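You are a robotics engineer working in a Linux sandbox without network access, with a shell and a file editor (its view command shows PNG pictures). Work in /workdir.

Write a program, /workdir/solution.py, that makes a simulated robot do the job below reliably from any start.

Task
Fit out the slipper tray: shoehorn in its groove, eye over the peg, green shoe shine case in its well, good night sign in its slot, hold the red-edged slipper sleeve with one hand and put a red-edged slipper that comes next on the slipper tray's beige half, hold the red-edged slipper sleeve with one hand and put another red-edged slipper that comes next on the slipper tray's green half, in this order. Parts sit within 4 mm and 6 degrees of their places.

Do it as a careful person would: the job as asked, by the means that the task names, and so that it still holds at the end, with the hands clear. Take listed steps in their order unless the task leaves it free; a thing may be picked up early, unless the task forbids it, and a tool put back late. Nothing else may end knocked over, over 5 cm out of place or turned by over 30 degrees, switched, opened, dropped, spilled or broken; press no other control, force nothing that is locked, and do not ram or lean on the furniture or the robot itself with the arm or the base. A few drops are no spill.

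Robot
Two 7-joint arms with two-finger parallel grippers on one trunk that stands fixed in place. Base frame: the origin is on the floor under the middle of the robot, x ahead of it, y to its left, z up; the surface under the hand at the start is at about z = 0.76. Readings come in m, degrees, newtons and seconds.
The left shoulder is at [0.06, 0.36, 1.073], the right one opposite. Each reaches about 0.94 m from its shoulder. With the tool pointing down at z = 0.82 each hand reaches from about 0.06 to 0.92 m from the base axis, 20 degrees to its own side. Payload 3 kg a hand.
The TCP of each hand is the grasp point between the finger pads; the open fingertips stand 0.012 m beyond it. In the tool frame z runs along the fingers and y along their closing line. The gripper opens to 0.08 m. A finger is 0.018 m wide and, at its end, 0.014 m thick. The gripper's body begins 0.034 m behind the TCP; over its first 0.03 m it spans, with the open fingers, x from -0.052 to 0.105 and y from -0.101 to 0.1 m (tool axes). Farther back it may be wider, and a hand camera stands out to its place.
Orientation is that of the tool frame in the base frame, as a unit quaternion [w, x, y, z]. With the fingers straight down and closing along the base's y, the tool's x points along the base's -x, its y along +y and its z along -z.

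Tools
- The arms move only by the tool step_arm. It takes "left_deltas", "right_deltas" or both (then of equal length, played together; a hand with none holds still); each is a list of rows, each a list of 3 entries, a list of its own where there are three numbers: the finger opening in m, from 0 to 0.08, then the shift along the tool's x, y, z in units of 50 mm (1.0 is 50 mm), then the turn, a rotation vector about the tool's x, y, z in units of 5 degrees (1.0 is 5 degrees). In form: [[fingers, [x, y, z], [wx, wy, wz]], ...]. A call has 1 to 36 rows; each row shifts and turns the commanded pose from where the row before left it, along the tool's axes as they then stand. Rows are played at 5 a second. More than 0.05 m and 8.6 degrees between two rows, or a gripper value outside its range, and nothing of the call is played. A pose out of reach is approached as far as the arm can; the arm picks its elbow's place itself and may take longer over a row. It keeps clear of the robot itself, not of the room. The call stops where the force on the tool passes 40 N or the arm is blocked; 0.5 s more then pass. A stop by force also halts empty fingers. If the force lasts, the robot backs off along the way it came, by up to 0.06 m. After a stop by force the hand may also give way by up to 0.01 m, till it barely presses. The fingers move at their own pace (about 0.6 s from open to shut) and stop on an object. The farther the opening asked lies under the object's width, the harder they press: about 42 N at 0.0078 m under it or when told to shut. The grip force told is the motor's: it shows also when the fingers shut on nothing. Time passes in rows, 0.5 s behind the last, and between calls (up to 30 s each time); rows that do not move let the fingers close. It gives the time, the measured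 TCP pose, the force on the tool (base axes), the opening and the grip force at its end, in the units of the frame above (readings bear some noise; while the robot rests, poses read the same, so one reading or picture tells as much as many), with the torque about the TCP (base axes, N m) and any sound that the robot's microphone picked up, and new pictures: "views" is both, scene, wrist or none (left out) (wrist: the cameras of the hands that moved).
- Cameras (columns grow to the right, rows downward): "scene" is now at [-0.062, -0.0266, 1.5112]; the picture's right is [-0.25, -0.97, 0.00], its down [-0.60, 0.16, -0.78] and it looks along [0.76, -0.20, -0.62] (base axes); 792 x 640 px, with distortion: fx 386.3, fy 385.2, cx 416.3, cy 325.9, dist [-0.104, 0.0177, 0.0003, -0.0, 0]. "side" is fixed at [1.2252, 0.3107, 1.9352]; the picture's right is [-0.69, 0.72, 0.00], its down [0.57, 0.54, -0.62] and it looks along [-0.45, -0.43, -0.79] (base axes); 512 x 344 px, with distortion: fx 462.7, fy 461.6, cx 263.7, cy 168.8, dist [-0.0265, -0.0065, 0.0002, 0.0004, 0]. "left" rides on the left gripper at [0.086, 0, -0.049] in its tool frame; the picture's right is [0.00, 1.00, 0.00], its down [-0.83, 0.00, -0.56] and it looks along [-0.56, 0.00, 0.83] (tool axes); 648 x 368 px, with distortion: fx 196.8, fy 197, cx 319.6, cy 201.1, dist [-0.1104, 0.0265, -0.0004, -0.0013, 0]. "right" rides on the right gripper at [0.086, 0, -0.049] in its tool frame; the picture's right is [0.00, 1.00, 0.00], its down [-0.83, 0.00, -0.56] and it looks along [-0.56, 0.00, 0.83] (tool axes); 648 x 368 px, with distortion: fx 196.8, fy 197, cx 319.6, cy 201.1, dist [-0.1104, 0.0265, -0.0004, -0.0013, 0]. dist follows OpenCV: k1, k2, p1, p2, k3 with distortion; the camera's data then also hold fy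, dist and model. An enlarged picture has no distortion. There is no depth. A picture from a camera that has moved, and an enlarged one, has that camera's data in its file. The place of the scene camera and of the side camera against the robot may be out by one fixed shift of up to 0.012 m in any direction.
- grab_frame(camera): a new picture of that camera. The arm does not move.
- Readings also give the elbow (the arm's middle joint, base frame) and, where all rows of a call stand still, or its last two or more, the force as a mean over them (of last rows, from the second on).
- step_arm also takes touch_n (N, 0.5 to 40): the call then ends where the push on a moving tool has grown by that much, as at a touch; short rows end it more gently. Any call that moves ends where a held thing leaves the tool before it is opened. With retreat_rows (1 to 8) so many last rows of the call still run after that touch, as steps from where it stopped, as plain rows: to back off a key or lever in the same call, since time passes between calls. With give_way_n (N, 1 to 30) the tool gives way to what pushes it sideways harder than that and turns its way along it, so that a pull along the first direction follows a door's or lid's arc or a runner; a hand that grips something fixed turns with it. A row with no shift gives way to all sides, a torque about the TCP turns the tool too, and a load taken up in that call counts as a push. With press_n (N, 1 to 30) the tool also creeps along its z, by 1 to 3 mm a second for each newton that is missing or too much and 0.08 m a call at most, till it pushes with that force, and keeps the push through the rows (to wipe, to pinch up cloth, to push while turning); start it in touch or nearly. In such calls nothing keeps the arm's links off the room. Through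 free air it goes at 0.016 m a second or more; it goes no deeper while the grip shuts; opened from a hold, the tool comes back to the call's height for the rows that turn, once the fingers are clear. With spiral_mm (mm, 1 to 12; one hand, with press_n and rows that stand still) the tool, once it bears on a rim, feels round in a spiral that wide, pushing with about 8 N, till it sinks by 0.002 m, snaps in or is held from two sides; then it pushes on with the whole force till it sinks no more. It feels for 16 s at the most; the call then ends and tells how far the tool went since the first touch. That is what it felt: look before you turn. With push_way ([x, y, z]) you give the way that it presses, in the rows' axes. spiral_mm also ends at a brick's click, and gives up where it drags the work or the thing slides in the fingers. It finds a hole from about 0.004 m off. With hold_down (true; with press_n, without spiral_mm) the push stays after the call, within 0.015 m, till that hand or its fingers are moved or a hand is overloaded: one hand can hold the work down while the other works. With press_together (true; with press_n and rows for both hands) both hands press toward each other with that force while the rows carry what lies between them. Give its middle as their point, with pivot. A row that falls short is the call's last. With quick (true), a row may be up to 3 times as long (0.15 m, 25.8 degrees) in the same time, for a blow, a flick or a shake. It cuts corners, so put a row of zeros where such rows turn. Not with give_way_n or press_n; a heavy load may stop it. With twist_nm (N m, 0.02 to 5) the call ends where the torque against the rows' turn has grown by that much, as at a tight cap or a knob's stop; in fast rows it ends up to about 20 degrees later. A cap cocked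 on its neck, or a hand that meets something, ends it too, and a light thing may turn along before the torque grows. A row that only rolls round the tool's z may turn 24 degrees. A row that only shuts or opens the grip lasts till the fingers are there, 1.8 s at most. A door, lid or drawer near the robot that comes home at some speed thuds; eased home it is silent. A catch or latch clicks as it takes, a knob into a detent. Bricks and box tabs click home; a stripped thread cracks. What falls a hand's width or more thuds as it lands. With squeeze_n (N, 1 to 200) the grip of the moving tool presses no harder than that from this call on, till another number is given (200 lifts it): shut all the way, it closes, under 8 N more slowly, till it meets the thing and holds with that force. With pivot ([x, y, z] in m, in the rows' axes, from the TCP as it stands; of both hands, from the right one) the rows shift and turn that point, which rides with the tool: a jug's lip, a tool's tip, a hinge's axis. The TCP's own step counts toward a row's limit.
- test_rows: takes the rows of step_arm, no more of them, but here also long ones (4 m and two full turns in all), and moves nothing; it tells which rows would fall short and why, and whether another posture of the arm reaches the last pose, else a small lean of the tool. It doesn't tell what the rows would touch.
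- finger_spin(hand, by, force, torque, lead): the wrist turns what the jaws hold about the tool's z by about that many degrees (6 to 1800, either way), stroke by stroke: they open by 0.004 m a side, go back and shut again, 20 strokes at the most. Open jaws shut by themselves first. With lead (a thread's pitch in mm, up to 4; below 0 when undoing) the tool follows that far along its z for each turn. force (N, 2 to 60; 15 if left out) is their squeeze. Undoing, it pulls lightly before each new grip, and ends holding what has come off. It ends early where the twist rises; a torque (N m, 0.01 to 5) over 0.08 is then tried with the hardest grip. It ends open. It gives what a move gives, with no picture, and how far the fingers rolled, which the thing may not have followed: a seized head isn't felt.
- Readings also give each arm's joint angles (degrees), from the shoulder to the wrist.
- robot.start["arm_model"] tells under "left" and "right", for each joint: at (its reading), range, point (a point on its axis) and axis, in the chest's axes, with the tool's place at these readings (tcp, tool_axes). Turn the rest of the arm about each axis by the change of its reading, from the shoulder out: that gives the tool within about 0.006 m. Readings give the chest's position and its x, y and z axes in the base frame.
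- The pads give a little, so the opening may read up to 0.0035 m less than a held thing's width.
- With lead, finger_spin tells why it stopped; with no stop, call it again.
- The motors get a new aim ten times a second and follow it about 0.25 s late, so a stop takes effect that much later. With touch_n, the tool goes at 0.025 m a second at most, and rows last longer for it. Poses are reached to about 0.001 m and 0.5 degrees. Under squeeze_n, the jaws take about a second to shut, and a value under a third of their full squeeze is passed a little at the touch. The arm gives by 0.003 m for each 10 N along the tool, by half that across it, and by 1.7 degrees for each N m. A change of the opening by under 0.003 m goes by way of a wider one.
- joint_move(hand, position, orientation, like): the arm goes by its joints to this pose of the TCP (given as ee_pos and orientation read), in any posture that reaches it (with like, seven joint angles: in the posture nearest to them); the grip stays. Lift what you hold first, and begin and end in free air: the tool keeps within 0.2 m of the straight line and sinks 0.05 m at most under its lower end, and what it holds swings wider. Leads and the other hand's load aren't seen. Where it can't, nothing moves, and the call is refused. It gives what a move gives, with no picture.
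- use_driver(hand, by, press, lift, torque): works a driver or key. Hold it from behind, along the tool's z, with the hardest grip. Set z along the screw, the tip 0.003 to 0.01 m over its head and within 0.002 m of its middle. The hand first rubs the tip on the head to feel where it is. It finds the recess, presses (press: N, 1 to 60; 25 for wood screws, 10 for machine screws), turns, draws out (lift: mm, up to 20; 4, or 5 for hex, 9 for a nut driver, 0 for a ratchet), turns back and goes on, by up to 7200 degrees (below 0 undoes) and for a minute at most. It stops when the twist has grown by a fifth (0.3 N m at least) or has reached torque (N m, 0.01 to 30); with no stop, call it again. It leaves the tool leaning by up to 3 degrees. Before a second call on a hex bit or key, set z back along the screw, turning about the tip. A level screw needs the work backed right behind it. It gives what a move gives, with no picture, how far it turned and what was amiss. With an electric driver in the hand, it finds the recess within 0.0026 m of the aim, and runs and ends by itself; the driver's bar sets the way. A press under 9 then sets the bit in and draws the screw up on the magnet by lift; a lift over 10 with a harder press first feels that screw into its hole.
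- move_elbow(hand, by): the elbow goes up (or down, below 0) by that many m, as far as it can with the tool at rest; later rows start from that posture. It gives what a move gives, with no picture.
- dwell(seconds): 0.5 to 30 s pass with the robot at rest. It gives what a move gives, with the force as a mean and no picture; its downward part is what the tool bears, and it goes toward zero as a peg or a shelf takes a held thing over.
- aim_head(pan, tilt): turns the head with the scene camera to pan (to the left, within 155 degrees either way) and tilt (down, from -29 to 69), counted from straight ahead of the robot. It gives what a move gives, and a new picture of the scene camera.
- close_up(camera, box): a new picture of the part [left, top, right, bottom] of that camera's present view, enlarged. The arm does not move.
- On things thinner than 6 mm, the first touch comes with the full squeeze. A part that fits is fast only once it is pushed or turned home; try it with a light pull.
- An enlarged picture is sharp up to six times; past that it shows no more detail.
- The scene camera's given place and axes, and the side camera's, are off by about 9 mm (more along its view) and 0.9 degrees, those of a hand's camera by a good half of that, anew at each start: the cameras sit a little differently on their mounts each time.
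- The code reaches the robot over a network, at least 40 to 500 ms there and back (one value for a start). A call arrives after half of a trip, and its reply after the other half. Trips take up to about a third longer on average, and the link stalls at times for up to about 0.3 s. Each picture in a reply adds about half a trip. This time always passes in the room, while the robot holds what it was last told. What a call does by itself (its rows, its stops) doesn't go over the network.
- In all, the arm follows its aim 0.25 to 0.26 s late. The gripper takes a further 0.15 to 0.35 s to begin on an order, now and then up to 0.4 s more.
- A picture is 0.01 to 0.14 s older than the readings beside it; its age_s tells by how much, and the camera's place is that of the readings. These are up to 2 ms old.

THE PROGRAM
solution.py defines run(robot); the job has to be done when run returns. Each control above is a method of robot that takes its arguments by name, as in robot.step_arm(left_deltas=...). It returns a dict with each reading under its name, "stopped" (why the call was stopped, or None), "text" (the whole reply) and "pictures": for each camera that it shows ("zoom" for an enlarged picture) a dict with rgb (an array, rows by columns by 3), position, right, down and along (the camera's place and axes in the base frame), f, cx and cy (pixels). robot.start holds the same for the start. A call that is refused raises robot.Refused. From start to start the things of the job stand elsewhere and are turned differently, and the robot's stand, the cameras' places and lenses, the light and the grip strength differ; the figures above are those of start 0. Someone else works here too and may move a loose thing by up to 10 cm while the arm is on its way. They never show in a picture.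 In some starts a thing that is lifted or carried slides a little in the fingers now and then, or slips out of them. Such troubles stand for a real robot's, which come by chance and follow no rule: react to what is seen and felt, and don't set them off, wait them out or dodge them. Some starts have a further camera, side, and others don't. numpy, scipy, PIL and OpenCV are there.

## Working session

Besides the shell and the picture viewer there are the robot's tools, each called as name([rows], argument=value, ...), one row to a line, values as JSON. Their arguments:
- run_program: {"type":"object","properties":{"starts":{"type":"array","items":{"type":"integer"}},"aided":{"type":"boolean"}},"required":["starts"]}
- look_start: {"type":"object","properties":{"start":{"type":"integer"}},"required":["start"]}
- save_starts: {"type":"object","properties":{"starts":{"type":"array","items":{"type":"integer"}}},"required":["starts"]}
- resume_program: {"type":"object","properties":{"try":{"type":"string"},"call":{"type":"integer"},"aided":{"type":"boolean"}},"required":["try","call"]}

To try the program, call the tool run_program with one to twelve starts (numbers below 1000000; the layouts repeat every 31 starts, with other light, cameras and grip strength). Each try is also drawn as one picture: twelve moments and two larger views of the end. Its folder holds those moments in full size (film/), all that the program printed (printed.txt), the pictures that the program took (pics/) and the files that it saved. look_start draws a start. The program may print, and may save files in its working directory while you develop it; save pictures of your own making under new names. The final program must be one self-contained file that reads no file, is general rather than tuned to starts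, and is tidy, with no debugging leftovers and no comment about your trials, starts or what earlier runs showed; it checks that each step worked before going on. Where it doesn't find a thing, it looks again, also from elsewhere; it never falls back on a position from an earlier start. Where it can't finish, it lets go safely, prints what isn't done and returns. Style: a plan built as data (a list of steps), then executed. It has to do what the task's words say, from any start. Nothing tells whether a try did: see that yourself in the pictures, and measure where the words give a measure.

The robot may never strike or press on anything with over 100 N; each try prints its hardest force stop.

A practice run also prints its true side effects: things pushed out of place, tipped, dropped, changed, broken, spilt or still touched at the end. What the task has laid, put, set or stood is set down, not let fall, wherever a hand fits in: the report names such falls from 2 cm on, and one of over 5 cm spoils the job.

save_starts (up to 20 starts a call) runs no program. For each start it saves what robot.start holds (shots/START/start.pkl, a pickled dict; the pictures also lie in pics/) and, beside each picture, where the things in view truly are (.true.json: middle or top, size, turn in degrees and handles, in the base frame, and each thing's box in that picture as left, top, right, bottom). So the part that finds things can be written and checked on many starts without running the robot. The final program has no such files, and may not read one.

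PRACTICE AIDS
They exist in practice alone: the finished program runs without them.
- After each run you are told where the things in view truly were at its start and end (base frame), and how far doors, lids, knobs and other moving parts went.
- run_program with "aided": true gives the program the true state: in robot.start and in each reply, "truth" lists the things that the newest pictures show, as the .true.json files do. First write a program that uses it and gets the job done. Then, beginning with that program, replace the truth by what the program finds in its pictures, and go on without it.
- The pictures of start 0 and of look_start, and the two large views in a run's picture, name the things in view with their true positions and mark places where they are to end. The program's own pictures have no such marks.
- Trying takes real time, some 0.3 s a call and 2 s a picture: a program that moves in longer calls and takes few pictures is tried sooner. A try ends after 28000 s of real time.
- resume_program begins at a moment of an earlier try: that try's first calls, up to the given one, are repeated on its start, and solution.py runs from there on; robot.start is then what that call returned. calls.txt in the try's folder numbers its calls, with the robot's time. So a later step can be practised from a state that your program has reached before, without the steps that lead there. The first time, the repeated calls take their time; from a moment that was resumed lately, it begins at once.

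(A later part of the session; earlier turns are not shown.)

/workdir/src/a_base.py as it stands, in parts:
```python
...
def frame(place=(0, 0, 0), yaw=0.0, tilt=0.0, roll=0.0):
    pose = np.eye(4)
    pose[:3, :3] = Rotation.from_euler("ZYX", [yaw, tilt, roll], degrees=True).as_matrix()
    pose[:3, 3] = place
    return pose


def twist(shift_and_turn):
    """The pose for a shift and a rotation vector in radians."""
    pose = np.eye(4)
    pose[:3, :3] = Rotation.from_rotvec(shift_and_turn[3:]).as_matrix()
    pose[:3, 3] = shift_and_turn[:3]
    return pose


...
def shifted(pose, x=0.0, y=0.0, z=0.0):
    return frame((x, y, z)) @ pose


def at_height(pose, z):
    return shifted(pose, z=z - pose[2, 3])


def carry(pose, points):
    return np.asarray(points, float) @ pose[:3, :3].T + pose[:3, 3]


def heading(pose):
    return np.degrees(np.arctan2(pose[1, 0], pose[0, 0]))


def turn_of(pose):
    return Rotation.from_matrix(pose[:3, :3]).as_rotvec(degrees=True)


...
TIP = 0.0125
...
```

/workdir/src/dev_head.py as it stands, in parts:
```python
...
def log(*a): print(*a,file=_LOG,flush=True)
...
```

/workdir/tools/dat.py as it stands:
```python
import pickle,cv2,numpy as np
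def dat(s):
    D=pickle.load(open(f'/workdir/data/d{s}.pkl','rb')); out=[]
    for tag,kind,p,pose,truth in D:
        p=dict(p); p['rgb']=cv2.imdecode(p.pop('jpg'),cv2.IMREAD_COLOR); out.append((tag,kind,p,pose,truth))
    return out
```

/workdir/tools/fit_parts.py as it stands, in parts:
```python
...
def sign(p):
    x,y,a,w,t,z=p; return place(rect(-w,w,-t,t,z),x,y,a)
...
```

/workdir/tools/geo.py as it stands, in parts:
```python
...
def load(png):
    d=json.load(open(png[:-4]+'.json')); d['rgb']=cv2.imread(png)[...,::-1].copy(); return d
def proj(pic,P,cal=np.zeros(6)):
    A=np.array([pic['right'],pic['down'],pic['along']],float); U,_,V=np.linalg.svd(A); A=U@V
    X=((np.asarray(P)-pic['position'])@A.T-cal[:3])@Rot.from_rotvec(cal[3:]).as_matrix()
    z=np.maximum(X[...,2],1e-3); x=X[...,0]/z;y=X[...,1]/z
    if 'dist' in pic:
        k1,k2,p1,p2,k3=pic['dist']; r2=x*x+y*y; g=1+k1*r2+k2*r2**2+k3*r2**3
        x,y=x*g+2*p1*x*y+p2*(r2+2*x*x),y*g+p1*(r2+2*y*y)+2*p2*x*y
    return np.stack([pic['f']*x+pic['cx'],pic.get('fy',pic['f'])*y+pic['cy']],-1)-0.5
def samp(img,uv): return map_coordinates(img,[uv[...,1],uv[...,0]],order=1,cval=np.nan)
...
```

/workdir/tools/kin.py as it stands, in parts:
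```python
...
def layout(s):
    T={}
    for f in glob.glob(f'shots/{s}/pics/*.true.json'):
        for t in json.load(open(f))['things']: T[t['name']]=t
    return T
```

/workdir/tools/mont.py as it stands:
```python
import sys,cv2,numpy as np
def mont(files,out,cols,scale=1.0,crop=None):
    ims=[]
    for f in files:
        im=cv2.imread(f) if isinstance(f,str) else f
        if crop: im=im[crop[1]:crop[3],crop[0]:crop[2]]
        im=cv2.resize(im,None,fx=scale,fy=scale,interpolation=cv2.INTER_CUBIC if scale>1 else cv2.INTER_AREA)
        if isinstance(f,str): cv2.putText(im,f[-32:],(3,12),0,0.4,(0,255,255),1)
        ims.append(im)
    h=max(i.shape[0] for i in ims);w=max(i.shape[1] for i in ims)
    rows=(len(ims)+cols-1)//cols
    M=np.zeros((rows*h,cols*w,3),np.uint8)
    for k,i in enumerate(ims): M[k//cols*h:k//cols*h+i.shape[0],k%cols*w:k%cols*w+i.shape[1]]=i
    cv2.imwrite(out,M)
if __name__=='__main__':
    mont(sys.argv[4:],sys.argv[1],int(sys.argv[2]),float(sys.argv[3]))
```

View /workdir/view/a.png

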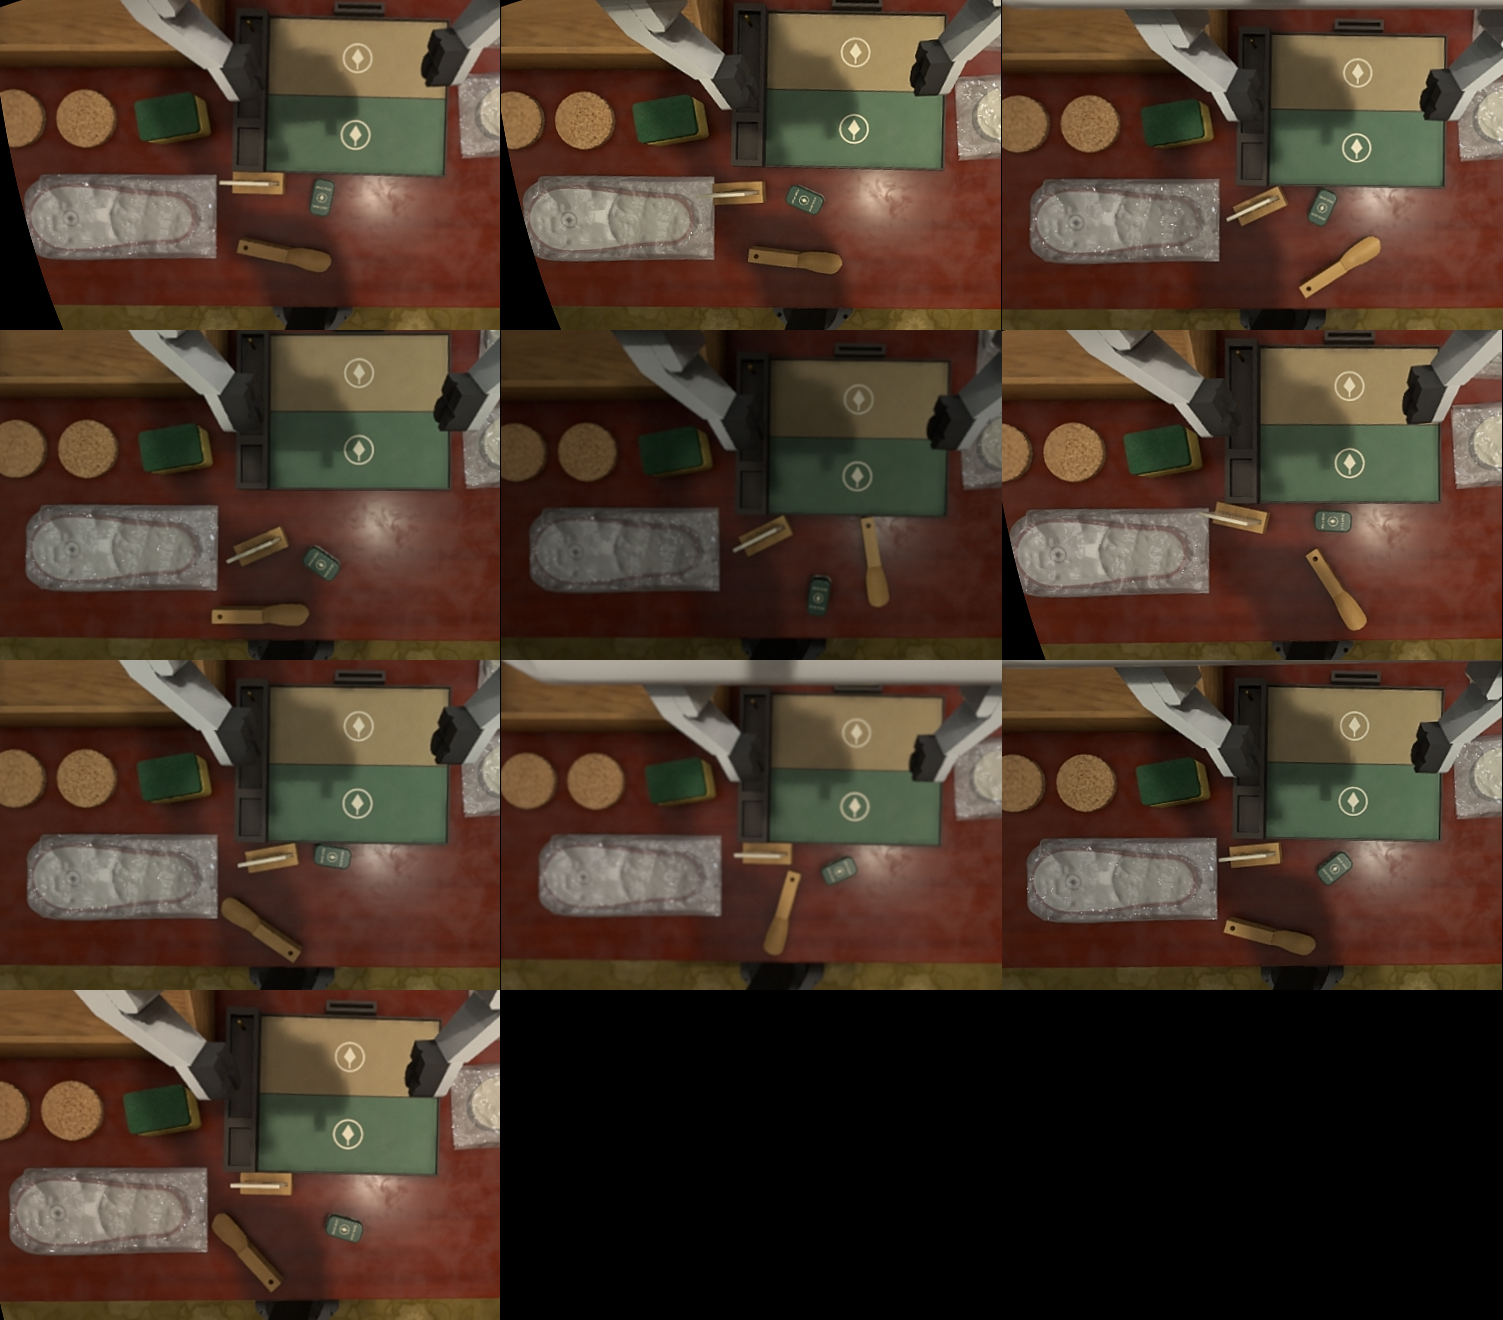

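```bash
cd /workdir; python3 - <<'E'
import sys; sys.path.insert(0,'tools')
from dat import *; from geo import *; from kin import layout
import glob
np.set_printoptions(suppress=True,precision=2,linewidth=200)
S={}
def add(n,p,P):
    P=np.array(P,float).reshape(-1,3); uv=proj(p,P)
    loc=(P-p['position'])@np.array([p['right'],p['down'],p['along']]).T
    ok=(uv[:,0]>5)&(uv[:,0]<640)&(uv[:,1]>5)&(uv[:,1]<255)&(loc[:,2]>0)&(np.hypot(loc[:,0],loc[:,1])<1.6*loc[:,2])
    if not ok.any(): return
    c=np.stack([samp(cv2.GaussianBlur(p['rgb'].astype(np.float32),(0,0),0.7)[...,k],uv[ok]) for k in range(3)],-1)+4
    S.setdefault(n,[]).extend(np.c_[np.log(c[:,1]/c[:,0]),np.log(c[:,1]/c[:,2]),c.mean(1)])
def do(p,T):
    def loc(n,pts):
        t=T[n]; c=np.array(t.get('centre',t.get('top'))); a=np.radians(t.get('yaw',0)); R=np.array([[np.cos(a),-np.sin(a),0],[np.sin(a),np.cos(a),0],[0,0,1]]); return c+np.array(pts)@R.T
    for n,k,pts in (("slipper tray's green half",'green',[(a,b,0) for a in(-.1,-.06,.06,.1) for b in (-.03,.03)]),("slipper tray's beige half",'beige',[(a,b,0) for a in(-.1,-.06,.06,.1) for b in (-.03,.03)]),('shoehorn','horn',[(0,a,0.005) for a in (-.05,-.03,0,.03)]),('shoe shine case','case',[(0.0,a,0.013) for a in (-.025,.025)]+[(a,0,0.013) for a in(-.012,.012)]),('red-edged slipper sleeve','sleeve',[(a,b,0) for a in(-.055,0,.055) for b in(-.13,-.05,.05,.13)]),('sponge','sponge',[(0,0,0.015)])):
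        if n in T: add(k,p,loc(n,pts))
    add('table',p,[(0.445,y,0.76) for y in np.arange(-.5,.2,.05)]+[(x,-.5,.76) for x in (.5,.55,.6)])
for s in range(31):
    do(load(f'shots/{s}/pics/000_right.png') if glob.glob(f'shots/{s}/pics/000_right.png') else load(glob.glob(f'shots/{s}/pics/*right.png')[0]),layout(s))
for k,v in S.items(): v=np.array(v); print(k,len(v),*[np.percentile(v[:,i],[2,10,50,90,98]) for i in range(3)])
S={}
for s in (6,7,9,10,11,16,21,25,26,30):
    for d in dat(s):
        if d[1]=='full': do(d[2],{t['name']:t for t in d[4]})
for k,v in S.items(): v=np.array(v); print(k,len(v),*[np.percentile(v[:,i],[2,10,50,90,98]) for i in range(3)])
for s in range(31):
    p=load(glob.glob(f'shots/{s}/pics/*right.png')[0]); c=p['rgb'][340:365,135:160].reshape(-1,3).astype(float); c2=p['rgb'][-3:,300:340].reshape(-1,3).mean(0)
    print(s,p['rgb'].shape[:2],round(p['f']),round(p['cx']),round(p['cy']),end=' | ')
E
```

```text
green 204 [0.15 0.16 0.19 0.22 0.27] [0.22 0.24 0.27 0.29 0.3 ] [ 67.45  88.57 103.17 127.15 135.95]
horn 124 [-0.33 -0.31 -0.27 -0.24 -0.21] [0.45 0.49 0.53 0.57 0.65] [ 61.09  71.71 106.54 148.37 157.75]
case 121 [-0.74 -0.32  0.15  0.27  0.31] [0.15 0.19 0.23 0.29 0.39] [ 28.86  41.79  63.13  88.1  110.85]
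sleeve 282 [-0.17 -0.13 -0.08 -0.02 -0.01] [0.04 0.06 0.09 0.11 0.13] [ 72.66  87.4  118.74 161.31 184.43]
sponge 23 [0.35 0.4  0.42 0.48 0.51] [0.4  0.41 0.43 0.46 0.48] [44.69 51.76 61.66 79.4  80.7 ]
table 450 [-0.91 -0.85 -0.63 -0.37 -0.23] [0.12 0.16 0.25 0.43 0.53] [ 35.02  42.44  64.55 107.7  142.58]
beige 62 [-0.18 -0.18 -0.15 -0.08 -0.08] [0.3  0.31 0.35 0.38 0.39] [114.12 117.51 133.75 146.73 176.34]
green 697 [0.14 0.16 0.19 0.22 0.24] [0.24 0.25 0.27 0.29 0.3 ] [ 44.64  54.73  92.75 105.75 110.45]
horn 262 [-0.36 -0.3  -0.26 -0.24 -0.22] [0.44 0.47 0.51 0.58 0.62] [ 59.55  75.25 113.41 143.53 150.91]
case 299 [-0.81 -0.3   0.07  0.23  0.33] [0.13 0.15 0.2  0.3  0.43] [ 19.83  37.16  71.16 121.32 140.2 ]
sleeve 346 [-0.17 -0.12 -0.07 -0.03 -0.01] [0.05 0.06 0.07 0.1  0.11] [ 64.71  84.05 119.21 149.99 170.15]
table 884 [-0.99 -0.9  -0.74 -0.58 -0.44] [0.19 0.23 0.34 0.51 0.67] [25.63 34.45 54.23 70.11 79.09]
beige 489 [-0.19 -0.17 -0.15 -0.13 -0.12] [0.33 0.33 0.35 0.37 0.38] [ 67.72  78.54 125.68 138.85 145.32]
sponge 29 [0.39 0.41 0.46 0.5  0.58] [0.41 0.43 0.44 0.51 0.52] [22.57 33.2  41.13 57.74 59.79]
0 (368, 648) 197 320 201 | 1 (368, 648) 197 320 201 | 2 (368, 648) 197 320 201 | 3 (368, 648) 197 320 201 | 4 (368, 648) 197 320 201 | 5 (368, 648) 197 320 201 | 6 (368, 648) 197 320 201 | 7 (368, 648) 197 320 201 | 8 (368, 648) 197 320 201 | 9 (368, 648) 197 320 201 | 10 (368, 648) 197 320 201 | 11 (368, 648) 197 320 201 | 12 (368, 648) 197 320 201 | 13 (368, 648) 197 320 201 | 14 (368, 648) 197 320 201 | 15 (368, 648) 197 320 201 | 16 (368, 648) 197 320 201 | 17 (368, 648) 197 320 201 | 18 (368, 648) 197 320 201 | 19 (368, 648) 197 320 201 | 20 (368, 648) 197 320 201 | 21 (368, 648) 197 320 201 | 22 (368, 648) 197 320 201 | 23 (368, 648) 197 320 201 | 24 (368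, 648) 197 320 201 | 25 (368, 648) 197 320 201 | 26 (368, 648) 197 320 201 | 27 (368, 648) 197 320 201 | 28 (368, 648) 197 320 201 | 29 (368, 648) 197 320 201 | 30 (368, 648) 197 320 201 | 
```

```bash
cd /workdir; cat > src/b_sight.py <<'E'


# ---------------------------------------------------------------- edges

BRIGHTER = (0.33, 0.34, 0.33)
LESS_RED = (-0.6, 1.0, 0.0)
GREENER = (-1.6, 1.6, 0.0)


def edge(points, outward, contrast=BRIGHTER, stripe=0.0, hides_wall=False):
    """Edge points as rows: place, way out, what the inner side has more of (in log RGB),
    half width if it is a stripe, and whether it counts only while the wall under it is hidden."""
    points, outward = np.broadcast_arrays(np.asarray(points, float), np.asarray(outward, float))
    return np.c_[points, outward, np.tile(np.r_[contrast, stripe, hides_wall], (len(points), 1))]


def line(start, end, outward, spacing=0.003, **kind):
    count = int(np.clip(norm(np.subtract(end, start)) / spacing, 4, 40))
    return edge(np.linspace(start, end, count + 2)[1:-1], outward, **kind)


def arc(centre, radius, start=0, end=360, count=36, **kind):
    angles = np.radians(start + (np.arange(count) + 0.5) * (end - start) / count)
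    outward = np.c_[np.cos(angles), np.sin(angles), 0 * angles]
    return edge(centre + radius * outward, outward, **kind)


def rectangle(x0, x1, y0, y1, z, corner=0.0, **kind):
    sides = [line((x0 + corner, y0, z), (x1 - corner, y0, z), (0, -1, 0), **kind),
             line((x0 + corner, y1, z), (x1 - corner, y1, z), (0, 1, 0), **kind),
             line((x0, y0 + corner, z), (x0, y1 - corner, z), (-1, 0, 0), **kind),
             line((x1, y0 + corner, z), (x1, y1 - corner, z), (1, 0, 0), **kind)]
    centres = [(x1 - corner, y1 - corner), (x0 + corner, y1 - corner), (x0 + corner, y0 + corner), (x1 - corner, y0 + corner)]
    bends = [arc((x, y, z), corner, 90 * k, 90 * k + 90, 5, **kind) for k, (x, y) in enumerate(centres) if corner]
    return np.vstack(sides + bends)


def hollow(edges):
    """The same edges round an opening."""
    return edges * np.r_[1, 1, 1, -1, -1, -1, np.ones(5)]


def box(x, y, z):
    return np.array(list(product(x, y, z)), float)


def hand_boxes(opening):
    """Lowest and highest corners, in the tool's axes, of fingertips, finger shanks, body and camera."""
    inner = opening / 2
    return np.array([[(-0.0095, inner, -0.008), (0.0095, inner + 0.015, TIP)],
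                     [(-0.0095, -inner - 0.015, -0.008), (0.0095, -inner, TIP)],
                     [(-0.012, inner, -0.034), (0.012, inner + 0.028, -0.008)],
                     [(-0.012, -inner - 0.028, -0.034), (0.012, -inner, -0.008)],
                     [(-0.052, -0.102, -0.13), (0.034, 0.102, -0.034)],
                     [(0.034, -0.04, -0.09), (0.106, 0.04, -0.034)]])


# ---------------------------------------------------------------- pictures

class View:
    """A picture of the hand camera. mount is the camera's true pose in the frame of its given one."""

    def __init__(self, picture, mount, hand, opening):
        self.picture, self.mount = picture, mount
        self.given = frame(picture["position"])
        axes = np.array([picture["right"], picture["down"], picture["along"]], float).T
        self.given[:3, :3] = Rotation.from_matrix(axes).as_matrix()
        blur = 0.7 if "dist" in picture else 1.1
        self.tones = np.log(cv2.GaussianBlur(picture["rgb"].astype(np.float32), (0, 0), blur) + 4)
        self.clear = np.ones(self.tones.shape[:2], np.uint8)
        for low, high in hand_boxes(opening)[:4]:
            self.hide(carry(hand, box(*zip(low - 0.002, high + 0.002))))
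        self.hide(carry(hand, box((-0.05, 0.034), (-0.102, 0.102), (-0.036, -0.032))))

    @property
    def camera(self):
        return self.given @ self.mount

    def pixels(self, points):
        local = carry(inv(self.camera), points)
        depth = np.maximum(local[..., 2], 0.25 * norm(local, axis=-1))
        x, y = local[..., 0] / depth, local[..., 1] / depth
        k1, k2, p1, p2, _ = self.picture.get("dist", np.zeros(5))
        square = x * x + y * y
        gain = 1 + k1 * square + k2 * square ** 2
        x, y = (x * gain + 2 * p1 * x * y + p2 * (square + 2 * x * x),
                y * gain + 2 * p2 * x * y + p1 * (square + 2 * y * y))
        f = self.picture["f"]
        return np.stack([f * x + self.picture["cx"], self.picture.get("fy", f) * y + self.picture["cy"]], -1) - 0.5

    def hide(self, corners):
        """Leave out what the body with these corners covers."""
        cv2.fillConvexPoly(self.clear, cv2.convexHull(self.pixels(corners).round().astype(np.int32)), 0)

    def sample(self, pixels):
        """Log RGB at a grid of pixels, and where that is worth anything."""
        grid = np.clip(pixels, -99, 9999).astype(np.float32)
        return (cv2.remap(self.tones, grid, None, cv2.INTER_CUBIC, borderMode=cv2.BORDER_REPLICATE),
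                cv2.remap(self.clear, grid, None, cv2.INTER_NEAREST) > 0)

    def edges(self, edges, pose, reach):
        """Look across each edge point for the real edge. Gives the points in sight, where the edge is,
        the way across it, the pixels in a metre, and whether an edge was there."""
        points, outward = carry(pose, edges[:, :3]), edges[:, 3:6] @ pose[:3, :3].T
        sight = self.camera[:3, 3] - points
        sight /= norm(sight, axis=1, keepdims=True)
        middle = self.pixels(points)
        along = self.pixels(points + 1e-4 * np.cross(pose[:3, 2], outward) + 1e-4 * pose[:3, 1] * edges[:, 5:6]) - middle
        along /= norm(along, axis=1, keepdims=True) + 1e-12
        across = along[:, ::-1] * (1, -1)
        scale = ((self.pixels(points + 1e-4 * outward) - middle) * across).sum(1) / 1e-4
        across, scale = across * np.sign(scale)[:, None], abs(scale) + 1e-9
        window = np.maximum(reach * scale, 1.6)
        offsets = window[:, None] * np.linspace(-1, 1, 41)
        flank = np.maximum(edges[:, 9] * 2 * scale, np.where(edges[:, 9], 1.8, 0.9))[:, None]

        def profile(shift):
            line_of_sight = middle[:, None] + across[:, None] * (offsets + shift)[..., None]
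            tones, clear = zip(*(self.sample(line_of_sight + k * along[:, None]) for k in (-1.5, 0, 1.5)))
            return (np.mean(tones, 0) * edges[:, None, 6:9]).sum(-1), np.all(clear, (0, 2))

        (inside, clear_in), (centre, _), (outside, clear_out) = profile(-flank), profile(0), profile(flank)
        brightest = np.maximum(inside, outside)
        step = np.exp(inside - brightest.max(1, keepdims=True)) - np.exp(outside - brightest.max(1, keepdims=True))
        strength = np.where(edges[:, 9:10], centre - (inside + outside) / 2 - 0.3 * abs(inside - outside), step)
        best = (strength * (1 - 0.4 * np.linspace(-1, 1, 41) ** 2)).argmax(1)
        peak = np.clip(best, 1, 39)
        rows = np.arange(len(edges))
        before, top, after = (strength[rows, peak + k] for k in (-1, 0, 1))
        fine = np.clip(0.5 * (before - after) / np.minimum(before - 2 * top + after, -1e-9), -2, 2)
        spot = middle + across * (offsets[rows, peak] + fine * window / 20)[:, None]
        seen = clear_in & clear_out & (scale > 60) & ~((edges[:, 10] > 0) & ((sight * outward).sum(1) > 0.1))
        return edges[seen, :3], spot[seen], across[seen], scale[seen], ((best == peak) & (top > 0.025))[seen]

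    def misses(self, sighting, pose):
        """How far the edges of a sighting lie from those of the thing at pose, in their own uncertainties."""
        points, spots, across, scale, found = sighting
        miss = ((self.pixels(carry(pose, points)) - spots) * across).sum(1) / np.hypot(0.25, 0.00012 * scale)
        return np.where(found, miss, 9.0)


FLAT = (0.02, 0.02, 0.0002, 0.002, 0.002, 0.3)


def fit(views, edges, pose, reaches, slack=FLAT):
    """Move pose, within slack, till the edges lie on those in the pictures.
    Gives the pose and the share of the edges in sight that agree with it."""
    change = np.zeros(6)
    for reach in reaches:
        sightings = [view.edges(edges, pose @ twist(change * slack), reach) for view in views]

        def misses(trial):
            return np.concatenate([v.misses(s, pose @ twist(trial * slack)) for v, s in zip(views, sightings)])

        soft = max(1.0, reach / 0.001)
        change = least_squares(lambda c: np.r_[soft * np.arcsinh(np.arcsinh(misses(c) / soft)), 2 * c], change,
                               loss="cauchy", f_scale=1.5 * soft, diff_step=None, max_nfev=25).x
    agree = abs(misses(change)) < 2.5
    return pose @ twist(change * slack), agree.mean() if len(agree) >= 16 else 0.0


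# ---------------------------------------------------------------- finding things by colour and outline

# Middle and spread of log(green / red) and log(green / blue).
COLOURS = {"wood": (-0.27, 0.55, 0.16, 0.17), "beige": (-0.15, 0.35, 0.13, 0.12),
           "green": (0.19, 0.25, 0.22, 0.16), "pale": (-0.08, 0.08, 0.17, 0.12)}


def likeness(tones, colour):
    red, blue, red_spread, blue_spread = COLOURS[colour]
    square = (((tones[..., 1] - tones[..., 0] - red) / red_spread) ** 2
              + ((tones[..., 1] - tones[..., 2] - blue) / blue_spread) ** 2)
    return 1 / (1 + square ** 2)


def search(view, patches, level, area, cell, turns, leave_out=()):
    """Slide coloured polygons over a plan of the area (x0, x1, y0, y1) at a height.
    Gives the best places, one for each turn, as (score, pose), the best first."""
    x, y = np.meshgrid(np.arange(*area[:2], cell), np.arange(*area[2:], cell))
    tones, clear = view.sample(view.pixels(np.stack([x, y, 0 * x + level], -1)))
    known = clear.astype(np.uint8)
    for polygon in leave_out:
        cv2.fillConvexPoly(known, cv2.convexHull(((polygon[:, :2] - area[::2]) / cell).round().astype(np.int32)), 0)
    maps = {colour: np.where(known, likeness(tones, colour), 0.25).astype(np.float32) for colour, _ in patches}
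    half = int(max(norm(polygon, axis=1).max() for _, polygon in patches) / cell) + 8
    results = []
    for turn in turns:
        score = 0
        for colour, polygon in patches:
            inside = np.zeros((2 * half + 1,) * 2, np.uint8)
            corners = (polygon @ frame(yaw=turn)[:2, :2].T / cell + half) * 16
            cv2.fillPoly(inside, [corners.round().astype(np.int32)], 1, shift=4)
            border = cv2.dilate(inside, np.ones((11, 11))) - cv2.dilate(inside, np.ones((3, 3)))
            score = score + cv2.filter2D(maps[colour], -1, inside / inside.sum() - border / border.sum(),
                                         borderType=cv2.BORDER_REPLICATE) / len(patches)
        best = np.unravel_index(score.argmax(), score.shape)
        results.append((float(score[best]), frame((x[best], y[best], level), turn)))
    return sorted(results, key=lambda result: -result[0])


def oblong(x0, x1, y0, y1):
    return np.array([(x0, y0), (x1, y0), (x1, y1), (x0, y1)], float)
E
cat > tools/dv.py <<'E'
import sys; sys.path.insert(0,'/workdir/tools')
import glob,os,time
for f in ['a_base','b_sight','c_things']:
    if os.path.exists(f'/workdir/src/{f}.py'): exec(compile(open(f'/workdir/src/{f}.py').read(),f,'exec'))
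from dat import dat
from mont import mont
np.set_printoptions(suppress=True,precision=2,linewidth=200)
SS=(6,7,9,10,11,16,21,25,26,30)
def views(s,mount=np.eye(4)):
    out=[]
    for d in dat(s):
        v=View(d[2],mount,d[3],0.08); v.tag=d[0]; v.kind=d[1]; v.truth={t['name']:t for t in d[4]} if d[4] else out[-1].truth; v.hand=d[3]; out.append(v)
    return out
def drawv(v,items,gain=1.0,scale=1):
    im=np.clip(v.picture['rgb'][...,::-1]*float(gain),0,255).astype(np.uint8).copy(); im[v.clear==0]//=2
    im=cv2.resize(im,None,fx=scale,fy=scale,interpolation=cv2.INTER_CUBIC)
    for E,pose in items:
        sg=v.edges(E,pose,0.0008); m=abs(v.misses(sg,pose))
        if not len(m): continue
        for u,k in zip((v.pixels(carry(pose,sg[0]))+0.5)*scale-0.5,m):
            cv2.circle(im,(int(round(u[0]*16)),int(round(u[1]*16))),14,(0,255,255) if k<2.5 else (0,0,255),-1,cv2.LINE_AA,4)
    return im
def p6(P): return np.r_[P[:3,3]*1e3,turn_of(P)]
E
cat > tools/t1.py <<'E'
exec(open('/workdir/tools/dv.py').read())
RINGS=np.vstack([arc((x,0,0.0052),0.024,stripe=0.001) for x in (-0.066,0.066)])
MATS=[('green',oblong(-0.131,0,-0.152,0.152)),('beige',oblong(0,0.131,-0.152,0.152))]
import pickle
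M={}
for s in SS:
    V=views(s); t0=time.time()
    sc,P=search(V[0],MATS,0.765,(0.4,1.1,-0.7,0.3),0.005,range(-30,31,5))[0]; t1=time.time()
    sig=[];ok=[]
    for v in V[:5]:
        c=P[:3,3]; s2,Q=search(v,MATS,0.765,(c[0]-.2,c[0]+.2,c[1]-.22,c[1]+.22),0.003,[heading(P)+k for k in(-2,0,2)])[0]
        Q,sh=fit([v],RINGS,at_height(Q,0.76),(0.009,0.005,0.002),(0.02,0.02,0.01,0.02,0.02,0.1)); ok.append((round(s2,2),round(sh,2))); sig.append(v.edges(RINGS,Q,0.0015))
    P=at_height(P,0.76); x=np.zeros(12)
    for it in range(2):
        def res(x):
            out=[]
            for v,sg in zip(V,sig): v.mount=twist(x[:6]); out.append(v.misses(sg,P@twist(x[6:]))[sg[4]])
            return np.r_[np.concatenate(out),x/np.r_[[0.01]*3,[0.02]*3,.05,.05,.02,.001,.001,.2]]
        r=least_squares(res,x,loss='soft_l1',x_scale=0.01); x=r.x
        sig=[v.edges(RINGS,P@twist(x[6:]),0.0015) for v in V[:5]]
    g=np.array(V[0].truth["slipper tray's green half"]['top'])+[0.066,0,-0.005]
    print(s,round(sc,2),ok,np.median(abs(r.fun)).round(2),'mount',p6(twist(x[:6])),'tray',p6(shifted(P@twist(x[6:]),*-g)),round(t1-t0,2),round(time.time()-t1,2))
    M[s]=twist(x[:6])
pickle.dump(M,open('data/mounts.pkl','wb'))
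E
python3 tools/t1.py
```

```text
6 0.85 [(0.85, np.float64(1.0)), (0.83, np.float64(1.0)), (0.84, np.float64(1.0)), (0.78, np.float64(1.0)), (0.83, np.float64(1.0))] 0.26 mount [ 2.08 -0.65  1.5   0.04  0.32 -0.14] tray [-1.13  0.17  1.08 -0.01 -0.04 -0.06] 0.08 0.26
7 0.83 [(0.83, np.float64(1.0)), (0.82, np.float64(1.0)), (0.84, np.float64(1.0)), (0.77, np.float64(1.0)), (0.82, np.float64(1.0))] 0.31 mount [-2.55  2.34  0.63  0.04  0.25 -0.29] tray [-1.06 -0.55  0.89 -0.01 -0.07  0.07] 0.05 0.25
9 0.7 [(0.68, np.float64(1.0)), (0.8, np.float64(1.0)), (0.82, np.float64(1.0)), (0.78, np.float64(1.0)), (0.82, np.float64(1.0))] 0.29 mount [ 3.07  4.09 -4.67 -0.4   0.02  0.35] tray [ 0.78 -0.7   0.44  0.    0.   -0.23] 0.05 0.24
10 0.78 [(0.77, np.float64(1.0)), (0.81, np.float64(1.0)), (0.81, np.float64(1.0)), (0.72, np.float64(1.0)), (0.77, np.float64(1.0))] 0.28 mount [ 5.62 -1.72  4.37 -0.56  0.27 -0.25] tray [ 0.18 -1.86  1.35 -0.01 -0.02  0.04] 0.05 0.27
11 0.68 [(0.67, np.float64(1.0)), (0.81, np.float64(1.0)), (0.83, np.float64(1.0)), (0.78, np.float64(1.0)), (0.83, np.float64(1.0))] 0.28 mount [3.46 7.05 0.12 0.61 0.22 0.05] tray [-0.36 -1.01  0.88 -0.   -0.01  0.1 ] 0.05 0.27
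16 0.84 [(0.84, np.float64(1.0)), (0.81, np.float64(1.0)), (0.82, np.float64(1.0)), (0.73, np.float64(1.0)), (0.8, np.float64(1.0))] 0.31 mount [-6.42  1.4   5.   -0.24 -0.39  0.41] tray [ 0.38  0.61  0.77 -0.    0.04  0.03] 0.05 0.27
21 0.75 [(0.75, np.float64(1.0)), (0.79, np.float64(1.0)), (0.81, np.float64(1.0)), (0.77, np.float64(1.0)), (0.81, np.float64(1.0))] 0.33 mount [ 3.99  1.03  3.97  0.28  0.31 -0.22] tray [ 0.82 -0.72  0.41 -0.01 -0.03  0.18] 0.05 0.28
25 0.67 [(0.67, np.float64(1.0)), (0.77, np.float64(1.0)), (0.79, np.float64(1.0)), (0.73, np.float64(1.0)), (0.76, np.float64(1.0))] 0.32 mount [ -0.58   3.12 -13.95   0.26   0.17  -0.44] tray [-0.18 -1.82  0.35 -0.   -0.01  0.13] 0.05 0.28
26 0.84 [(0.84, np.float64(1.0)), (0.8, np.float64(1.0)), (0.82, np.float64(1.0)), (0.76, np.float64(1.0)), (0.8, np.float64(1.0))] 0.28 mount [ 0.28  3.62 -6.06  0.35 -0.42  0.03] tray [-1.23 -0.09  1.11 -0.01 -0.05  0.24] 0.05 0.28
30 0.87 [(0.86, np.float64(1.0)), (0.82, np.float64(1.0)), (0.83, np.float64(1.0)), (0.76, np.float64(1.0)), (0.82, np.float64(1.0))] 0.31 mount [-5.64  3.77  3.62  0.29 -0.51  0.01] tray [-1.26 -0.62  0.47 -0.02 -0.01  0.06] 0.05 0.27
```

```bash
cd /workdir; cat > tools/t2.py <<'E'
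exec(open('/workdir/tools/dv.py').read())
out=[]
for s in (9,11):
    V=views(s)
    for v in V:
        if v.kind=='zoom' and v.tag in('well','peg','slot'):
            im=v.picture['rgb'][...,::-1].astype(float); out.append(np.clip(im*110/np.median(im.mean(2)),0,255).astype(np.uint8))
mont(out,'view/a.png',3,0.85)
E
python3 tools/t2.py
```

```text
(no output)
```

View /workdir/view/a.png

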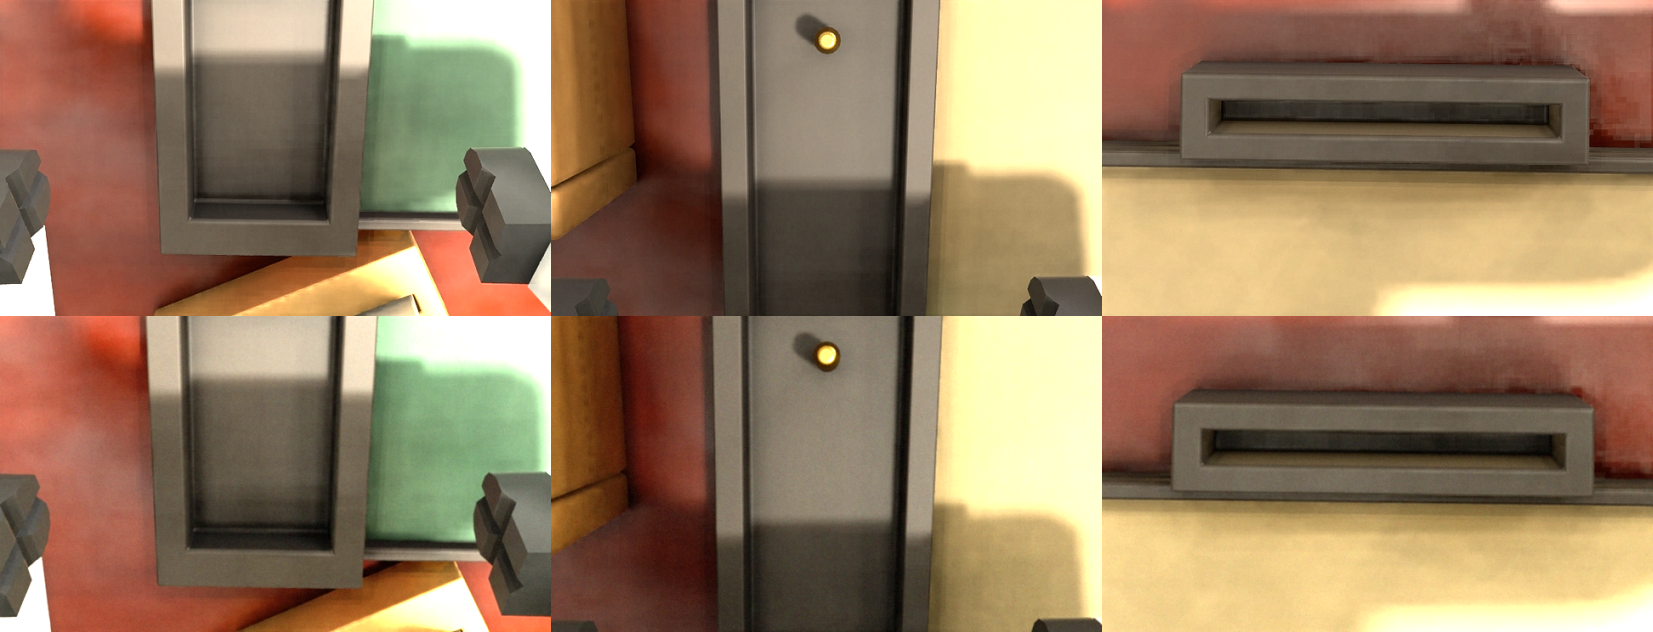

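```bash
cd /workdir; cat > tools/t3.py <<'E'
exec(open('/workdir/tools/dv.py').read())
import pickle
M=pickle.load(open('data/mounts.pkl','rb'))
ZR=0.0055
RINGS=np.vstack([arc((x,0,ZR),0.024,stripe=0.001) for x in (-0.066,0.066)])
names='bx0 bx1 by0 by1 bz wx0 wx1 wy0 wy1 gx0 gx1 gy0 gy1 sx0 sx1 sy sz kx0 kx1 ky px py pz pr mx my rx rr'.split()
g0=np.array([-.135,.135,.152,.204,.020,-.124,-.062,.160,.196,-.046,.122,.159,.197,.1402,.1474,.0365,.017,.1345,.153,.042,.104,.178,.030,.0019,.1315,-.152,.066,.024])
def L(a,b,o,n,**k): return edge(np.linspace(a,b,n+2)[1:-1],o,**k)
def R(x0,x1,y0,y1,z,nx,ny,**k): return np.vstack([L((x0,y0,z),(x1,y0,z),(0,-1,0),nx,**k),L((x0,y1,z),(x1,y1,z),(0,1,0),nx,**k),L((x0,y0,z),(x0,y1,z),(-1,0,0),ny,**k),L((x1,y0,z),(x1,y1,z),(1,0,0),ny,**k)])
def model(g):
    d=dict(zip(names,g)); globals().update(d)
    return np.vstack([arc((x,0,ZR),rr,stripe=0.001) for x in (-rx,rx)]+[
      L((bx0,by0,bz),(bx1,by0,bz),(0,-1,0),50,contrast=(0,-1,0),hides_wall=True),
      L((bx0,by1,bz),(bx1,by1,bz),(0,1,0),50,contrast=(-1,1,0.3)),L((bx0,by0,bz),(bx0,by1,bz),(-1,0,0),12,contrast=(-1,1,0.3)),L((bx1,by0,bz),(bx1,by1,bz),(1,0,0),12,contrast=(-1,1,0.3)),
      hollow(R(wx0,wx1,wy0,wy1,bz,16,10)),hollow(R(gx0,gx1,gy0,gy1,bz,36,10)),hollow(R(sx0,sx1,-sy,sy,sz,4,20)),
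      L((kx0,-ky,sz),(kx1,-ky,sz),(0,-1,0),5,contrast=(-1,1,0.3)),L((kx0,ky,sz),(kx1,ky,sz),(0,1,0),5,contrast=(-1,1,0.3)),
      arc((px,py,pz),pr,count=10,contrast=(1,0.5,-0.5)),
      L((-mx,my,.005),(-mx,.15,.005),(-1,0,0),30),L((mx,my,.005),(mx,.15,.005),(1,0,0),30),L((-mx,my,.005),(mx,my,.005),(0,-1,0),30)])
stops=[]
for s in SS:
    V=views(s,M[s]); T=V[6].truth["slipper tray's green half"]
    P=frame(np.array(T['top'])-[0,0,.005],T['yaw']+90)@frame((.066,0,0))
    tr=[v for v in V if v.tag=='tray']; P,sh=fit(tr,RINGS,P,(0.008,0.004,0.002),(0.02,0.02,0.002,0.002,0.002,0.1))
    for tag in('tray','well','peg','slot'):
        vs=[v for v in V if v.tag==tag]; stops.append([s,tag,vs,P,np.zeros(6)])
sl=np.array([.0006,.0006,.0004,.002,.002,.003])
g=g0.copy()
for reach in (0.002,0.0015,0.001,0.001,0.0008,0.0008):
    E=model(g); E=np.c_[E,np.arange(len(E))]
    # linearised joint solve
    A=[];b=[];ns=len(stops);ng=len(g)
    dE=[(model(g+1e-5*np.eye(ng)[k])[:,:3]-E[:,:3])/1e-5 for k in range(ng)]
    H=np.diag(np.r_[np.full(ng,1/0.003**2),np.ones(6*ns)]); rhs=np.r_[(g0-g)/0.003**2,-np.concatenate([t[4] for t in stops])]; allr=[]
    for i,t in enumerate(stops):
        P=t[3]@twist(t[4]*sl)
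        for v in t[2]:
            sg=v.edges(E[:,:11],P,reach); 
            if not sg[4].any(): continue
            sg=tuple(a[sg[4]] for a in sg); idx=[np.where((E[:,:3]==p).all(1))[0][0] for p in sg[0]]
            r=v.misses(sg,P); J=np.zeros((len(r),ng+6*ns)); allr.append(r)
            for k in range(ng): J[:,k]=(v.misses((sg[0]+1e-5*dE[k][idx],)+sg[1:],P)-r)/1e-5
            for k in range(6): J[:,ng+6*i+k]=(v.misses(sg,t[3]@twist((t[4]+0.01*np.eye(6)[k])*sl))-r)/0.01
            w=1/(1+(r/max(1.2,reach*1500))**2); H+=J.T@(J*w[:,None]); rhs-=J.T@(w*r)
    d=np.linalg.solve(H,rhs); g+=d[:ng]
    for i,t in enumerate(stops): t[4]=t[4]+d[ng+6*i:ng+6*i+6]
    print(np.median(abs(np.concatenate(allr))))
print({n:round(float(x)*1e3,2) for n,x in zip(names,g)})
for tag in('tray','well','peg','slot'):
    a=np.array([p6(twist(t[4]*sl)) for t in stops if t[1]==tag]); print(tag,a.mean(0),a.std(0))
out=[]
for t in stops:
    if t[0]==9 : out+=[drawv(v,[(model(g),t[3]@twist(t[4]*sl))],1.5) for v in t[2]]
mont(out[1:],'view/a.png',3,0.85)
E
python3 tools/t3.py
```

```text
1.7115400792319466
0.5767009319537155
0.5430754489638534
0.5400595240964579
0.5304140815625652
0.5202023975332165
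{'bx0': -134.55, 'bx1': 134.73, 'by0': 151.98, 'by1': 203.77, 'bz': 19.2, 'wx0': -123.8, 'wx1': -61.25, 'wy0': 159.55, 'wy1': 196.33, 'gx0': -46.29, 'gx1': 122.42, 'gy0': 158.54, 'gy1': 197.2, 'sx0': 140.65, 'sx1': 147.83, 'sy': 36.06, 'sz': 16.14, 'kx0': 134.49, 'kx1': 152.99, 'ky': 41.79, 'px': 104.09, 'py': 177.77, 'pz': 28.78, 'pr': 1.62, 'mx': 130.84, 'my': -152.22, 'rx': 66.03, 'rr': 23.94}
tray [-0.06 -0.04  0.15  0.04 -0.08  0.02] [0.01 0.02 0.05 0.08 0.07 0.01]
well [ 0.16  0.01 -0.02  0.06  0.02  0.02] [0.44 0.16 0.37 0.09 0.07 0.03]
peg [ 0.14 -0.17 -0.12  0.   -0.17 -0.  ] [0.39 0.26 0.31 0.07 0.03 0.01]
slot [-0.19 -0.07  0.04 -0.   -0.15 -0.12] [0.12 0.48 0.41 0.06 0.12 0.05]
```

View /workdir/view/a.png

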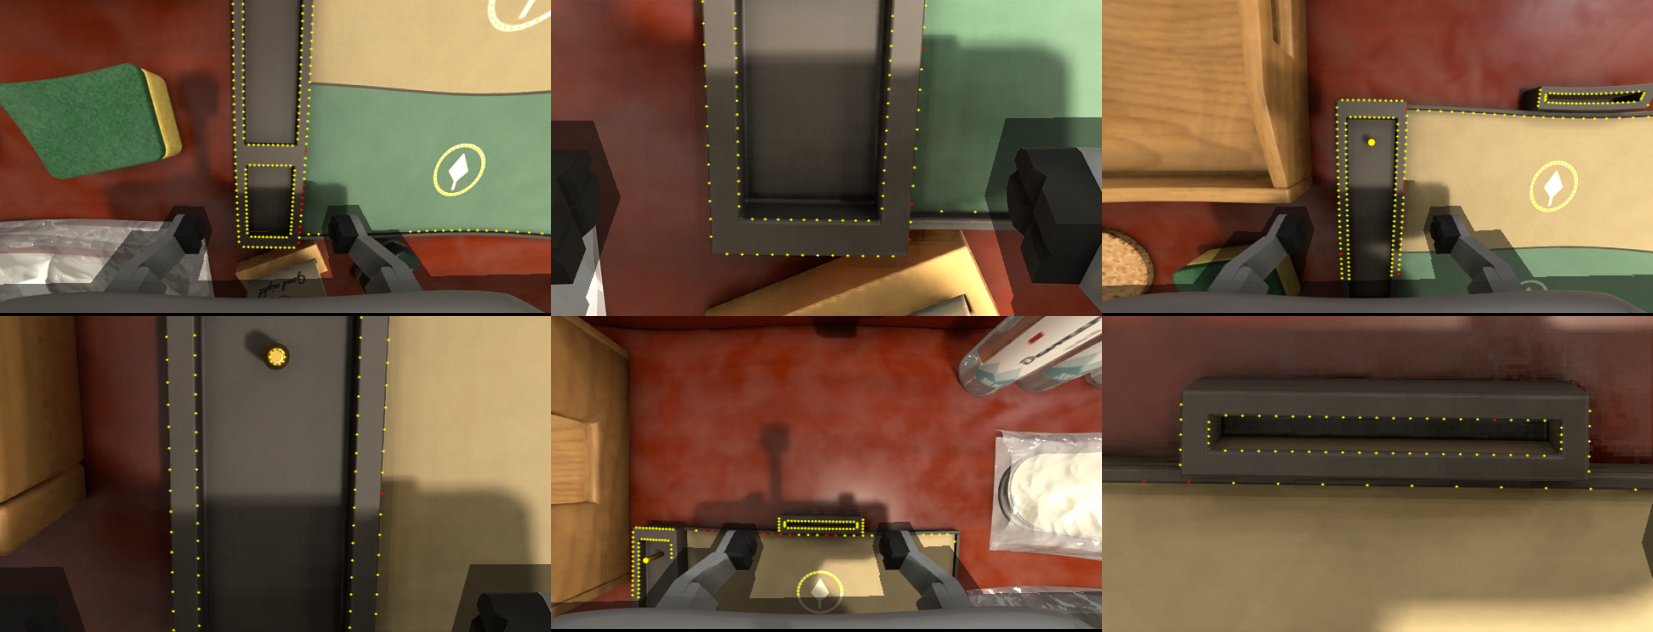

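```bash
cd /workdir; cat > tools/t4.py <<'E'
exec(open('/workdir/tools/dv.py').read())
import pickle
M=pickle.load(open('data/mounts.pkl','rb'))
def plan(v,P,x0,x1,y0,y1,z,res):
    x,y=np.meshgrid(np.arange(x0,x1,res),np.arange(y1,y0,-res)); uv=v.pixels(carry(P,np.stack([x,y,0*x+z],-1))).astype(np.float32)
    return cv2.remap(v.picture['rgb'][...,::-1].copy(),uv,None,cv2.INTER_CUBIC)
rows=[]
for s in (9,11,25):
    V=views(s,M[s]); r=[]
    v=[v for v in V if v.tag=='shoehorn']; t=v[0].truth['shoehorn']; P=frame(np.r_[t['centre'][:2],0.76],t['yaw']+90)
    r.append(np.vstack([plan(a,P,-.085,.085,-.025,.025,0.012,0.0004) for a in v]))
    v=[v for v in V if v.tag=='shoe shine case']; t=v[0].truth['shoe shine case']; P=frame(np.r_[t['centre'][:2],0.76],t['yaw']+90)
    r.append(plan(v[1],P,-.04,.04,-.025,.025,0.026,0.0002))
    v=V[6]; t=v.truth['red-edged slipper sleeve']; P=frame(np.r_[t['centre'][:2],0.76],90)
    r.append(plan(v,P,-.18,.18,-.1,.1,0.012,0.0008))
    rows.append(np.hstack([a[:250] for a in r]))
cv2.imwrite('view/a.png',np.vstack(rows))
E
python3 tools/t4.py
```

```text
(no output)
```

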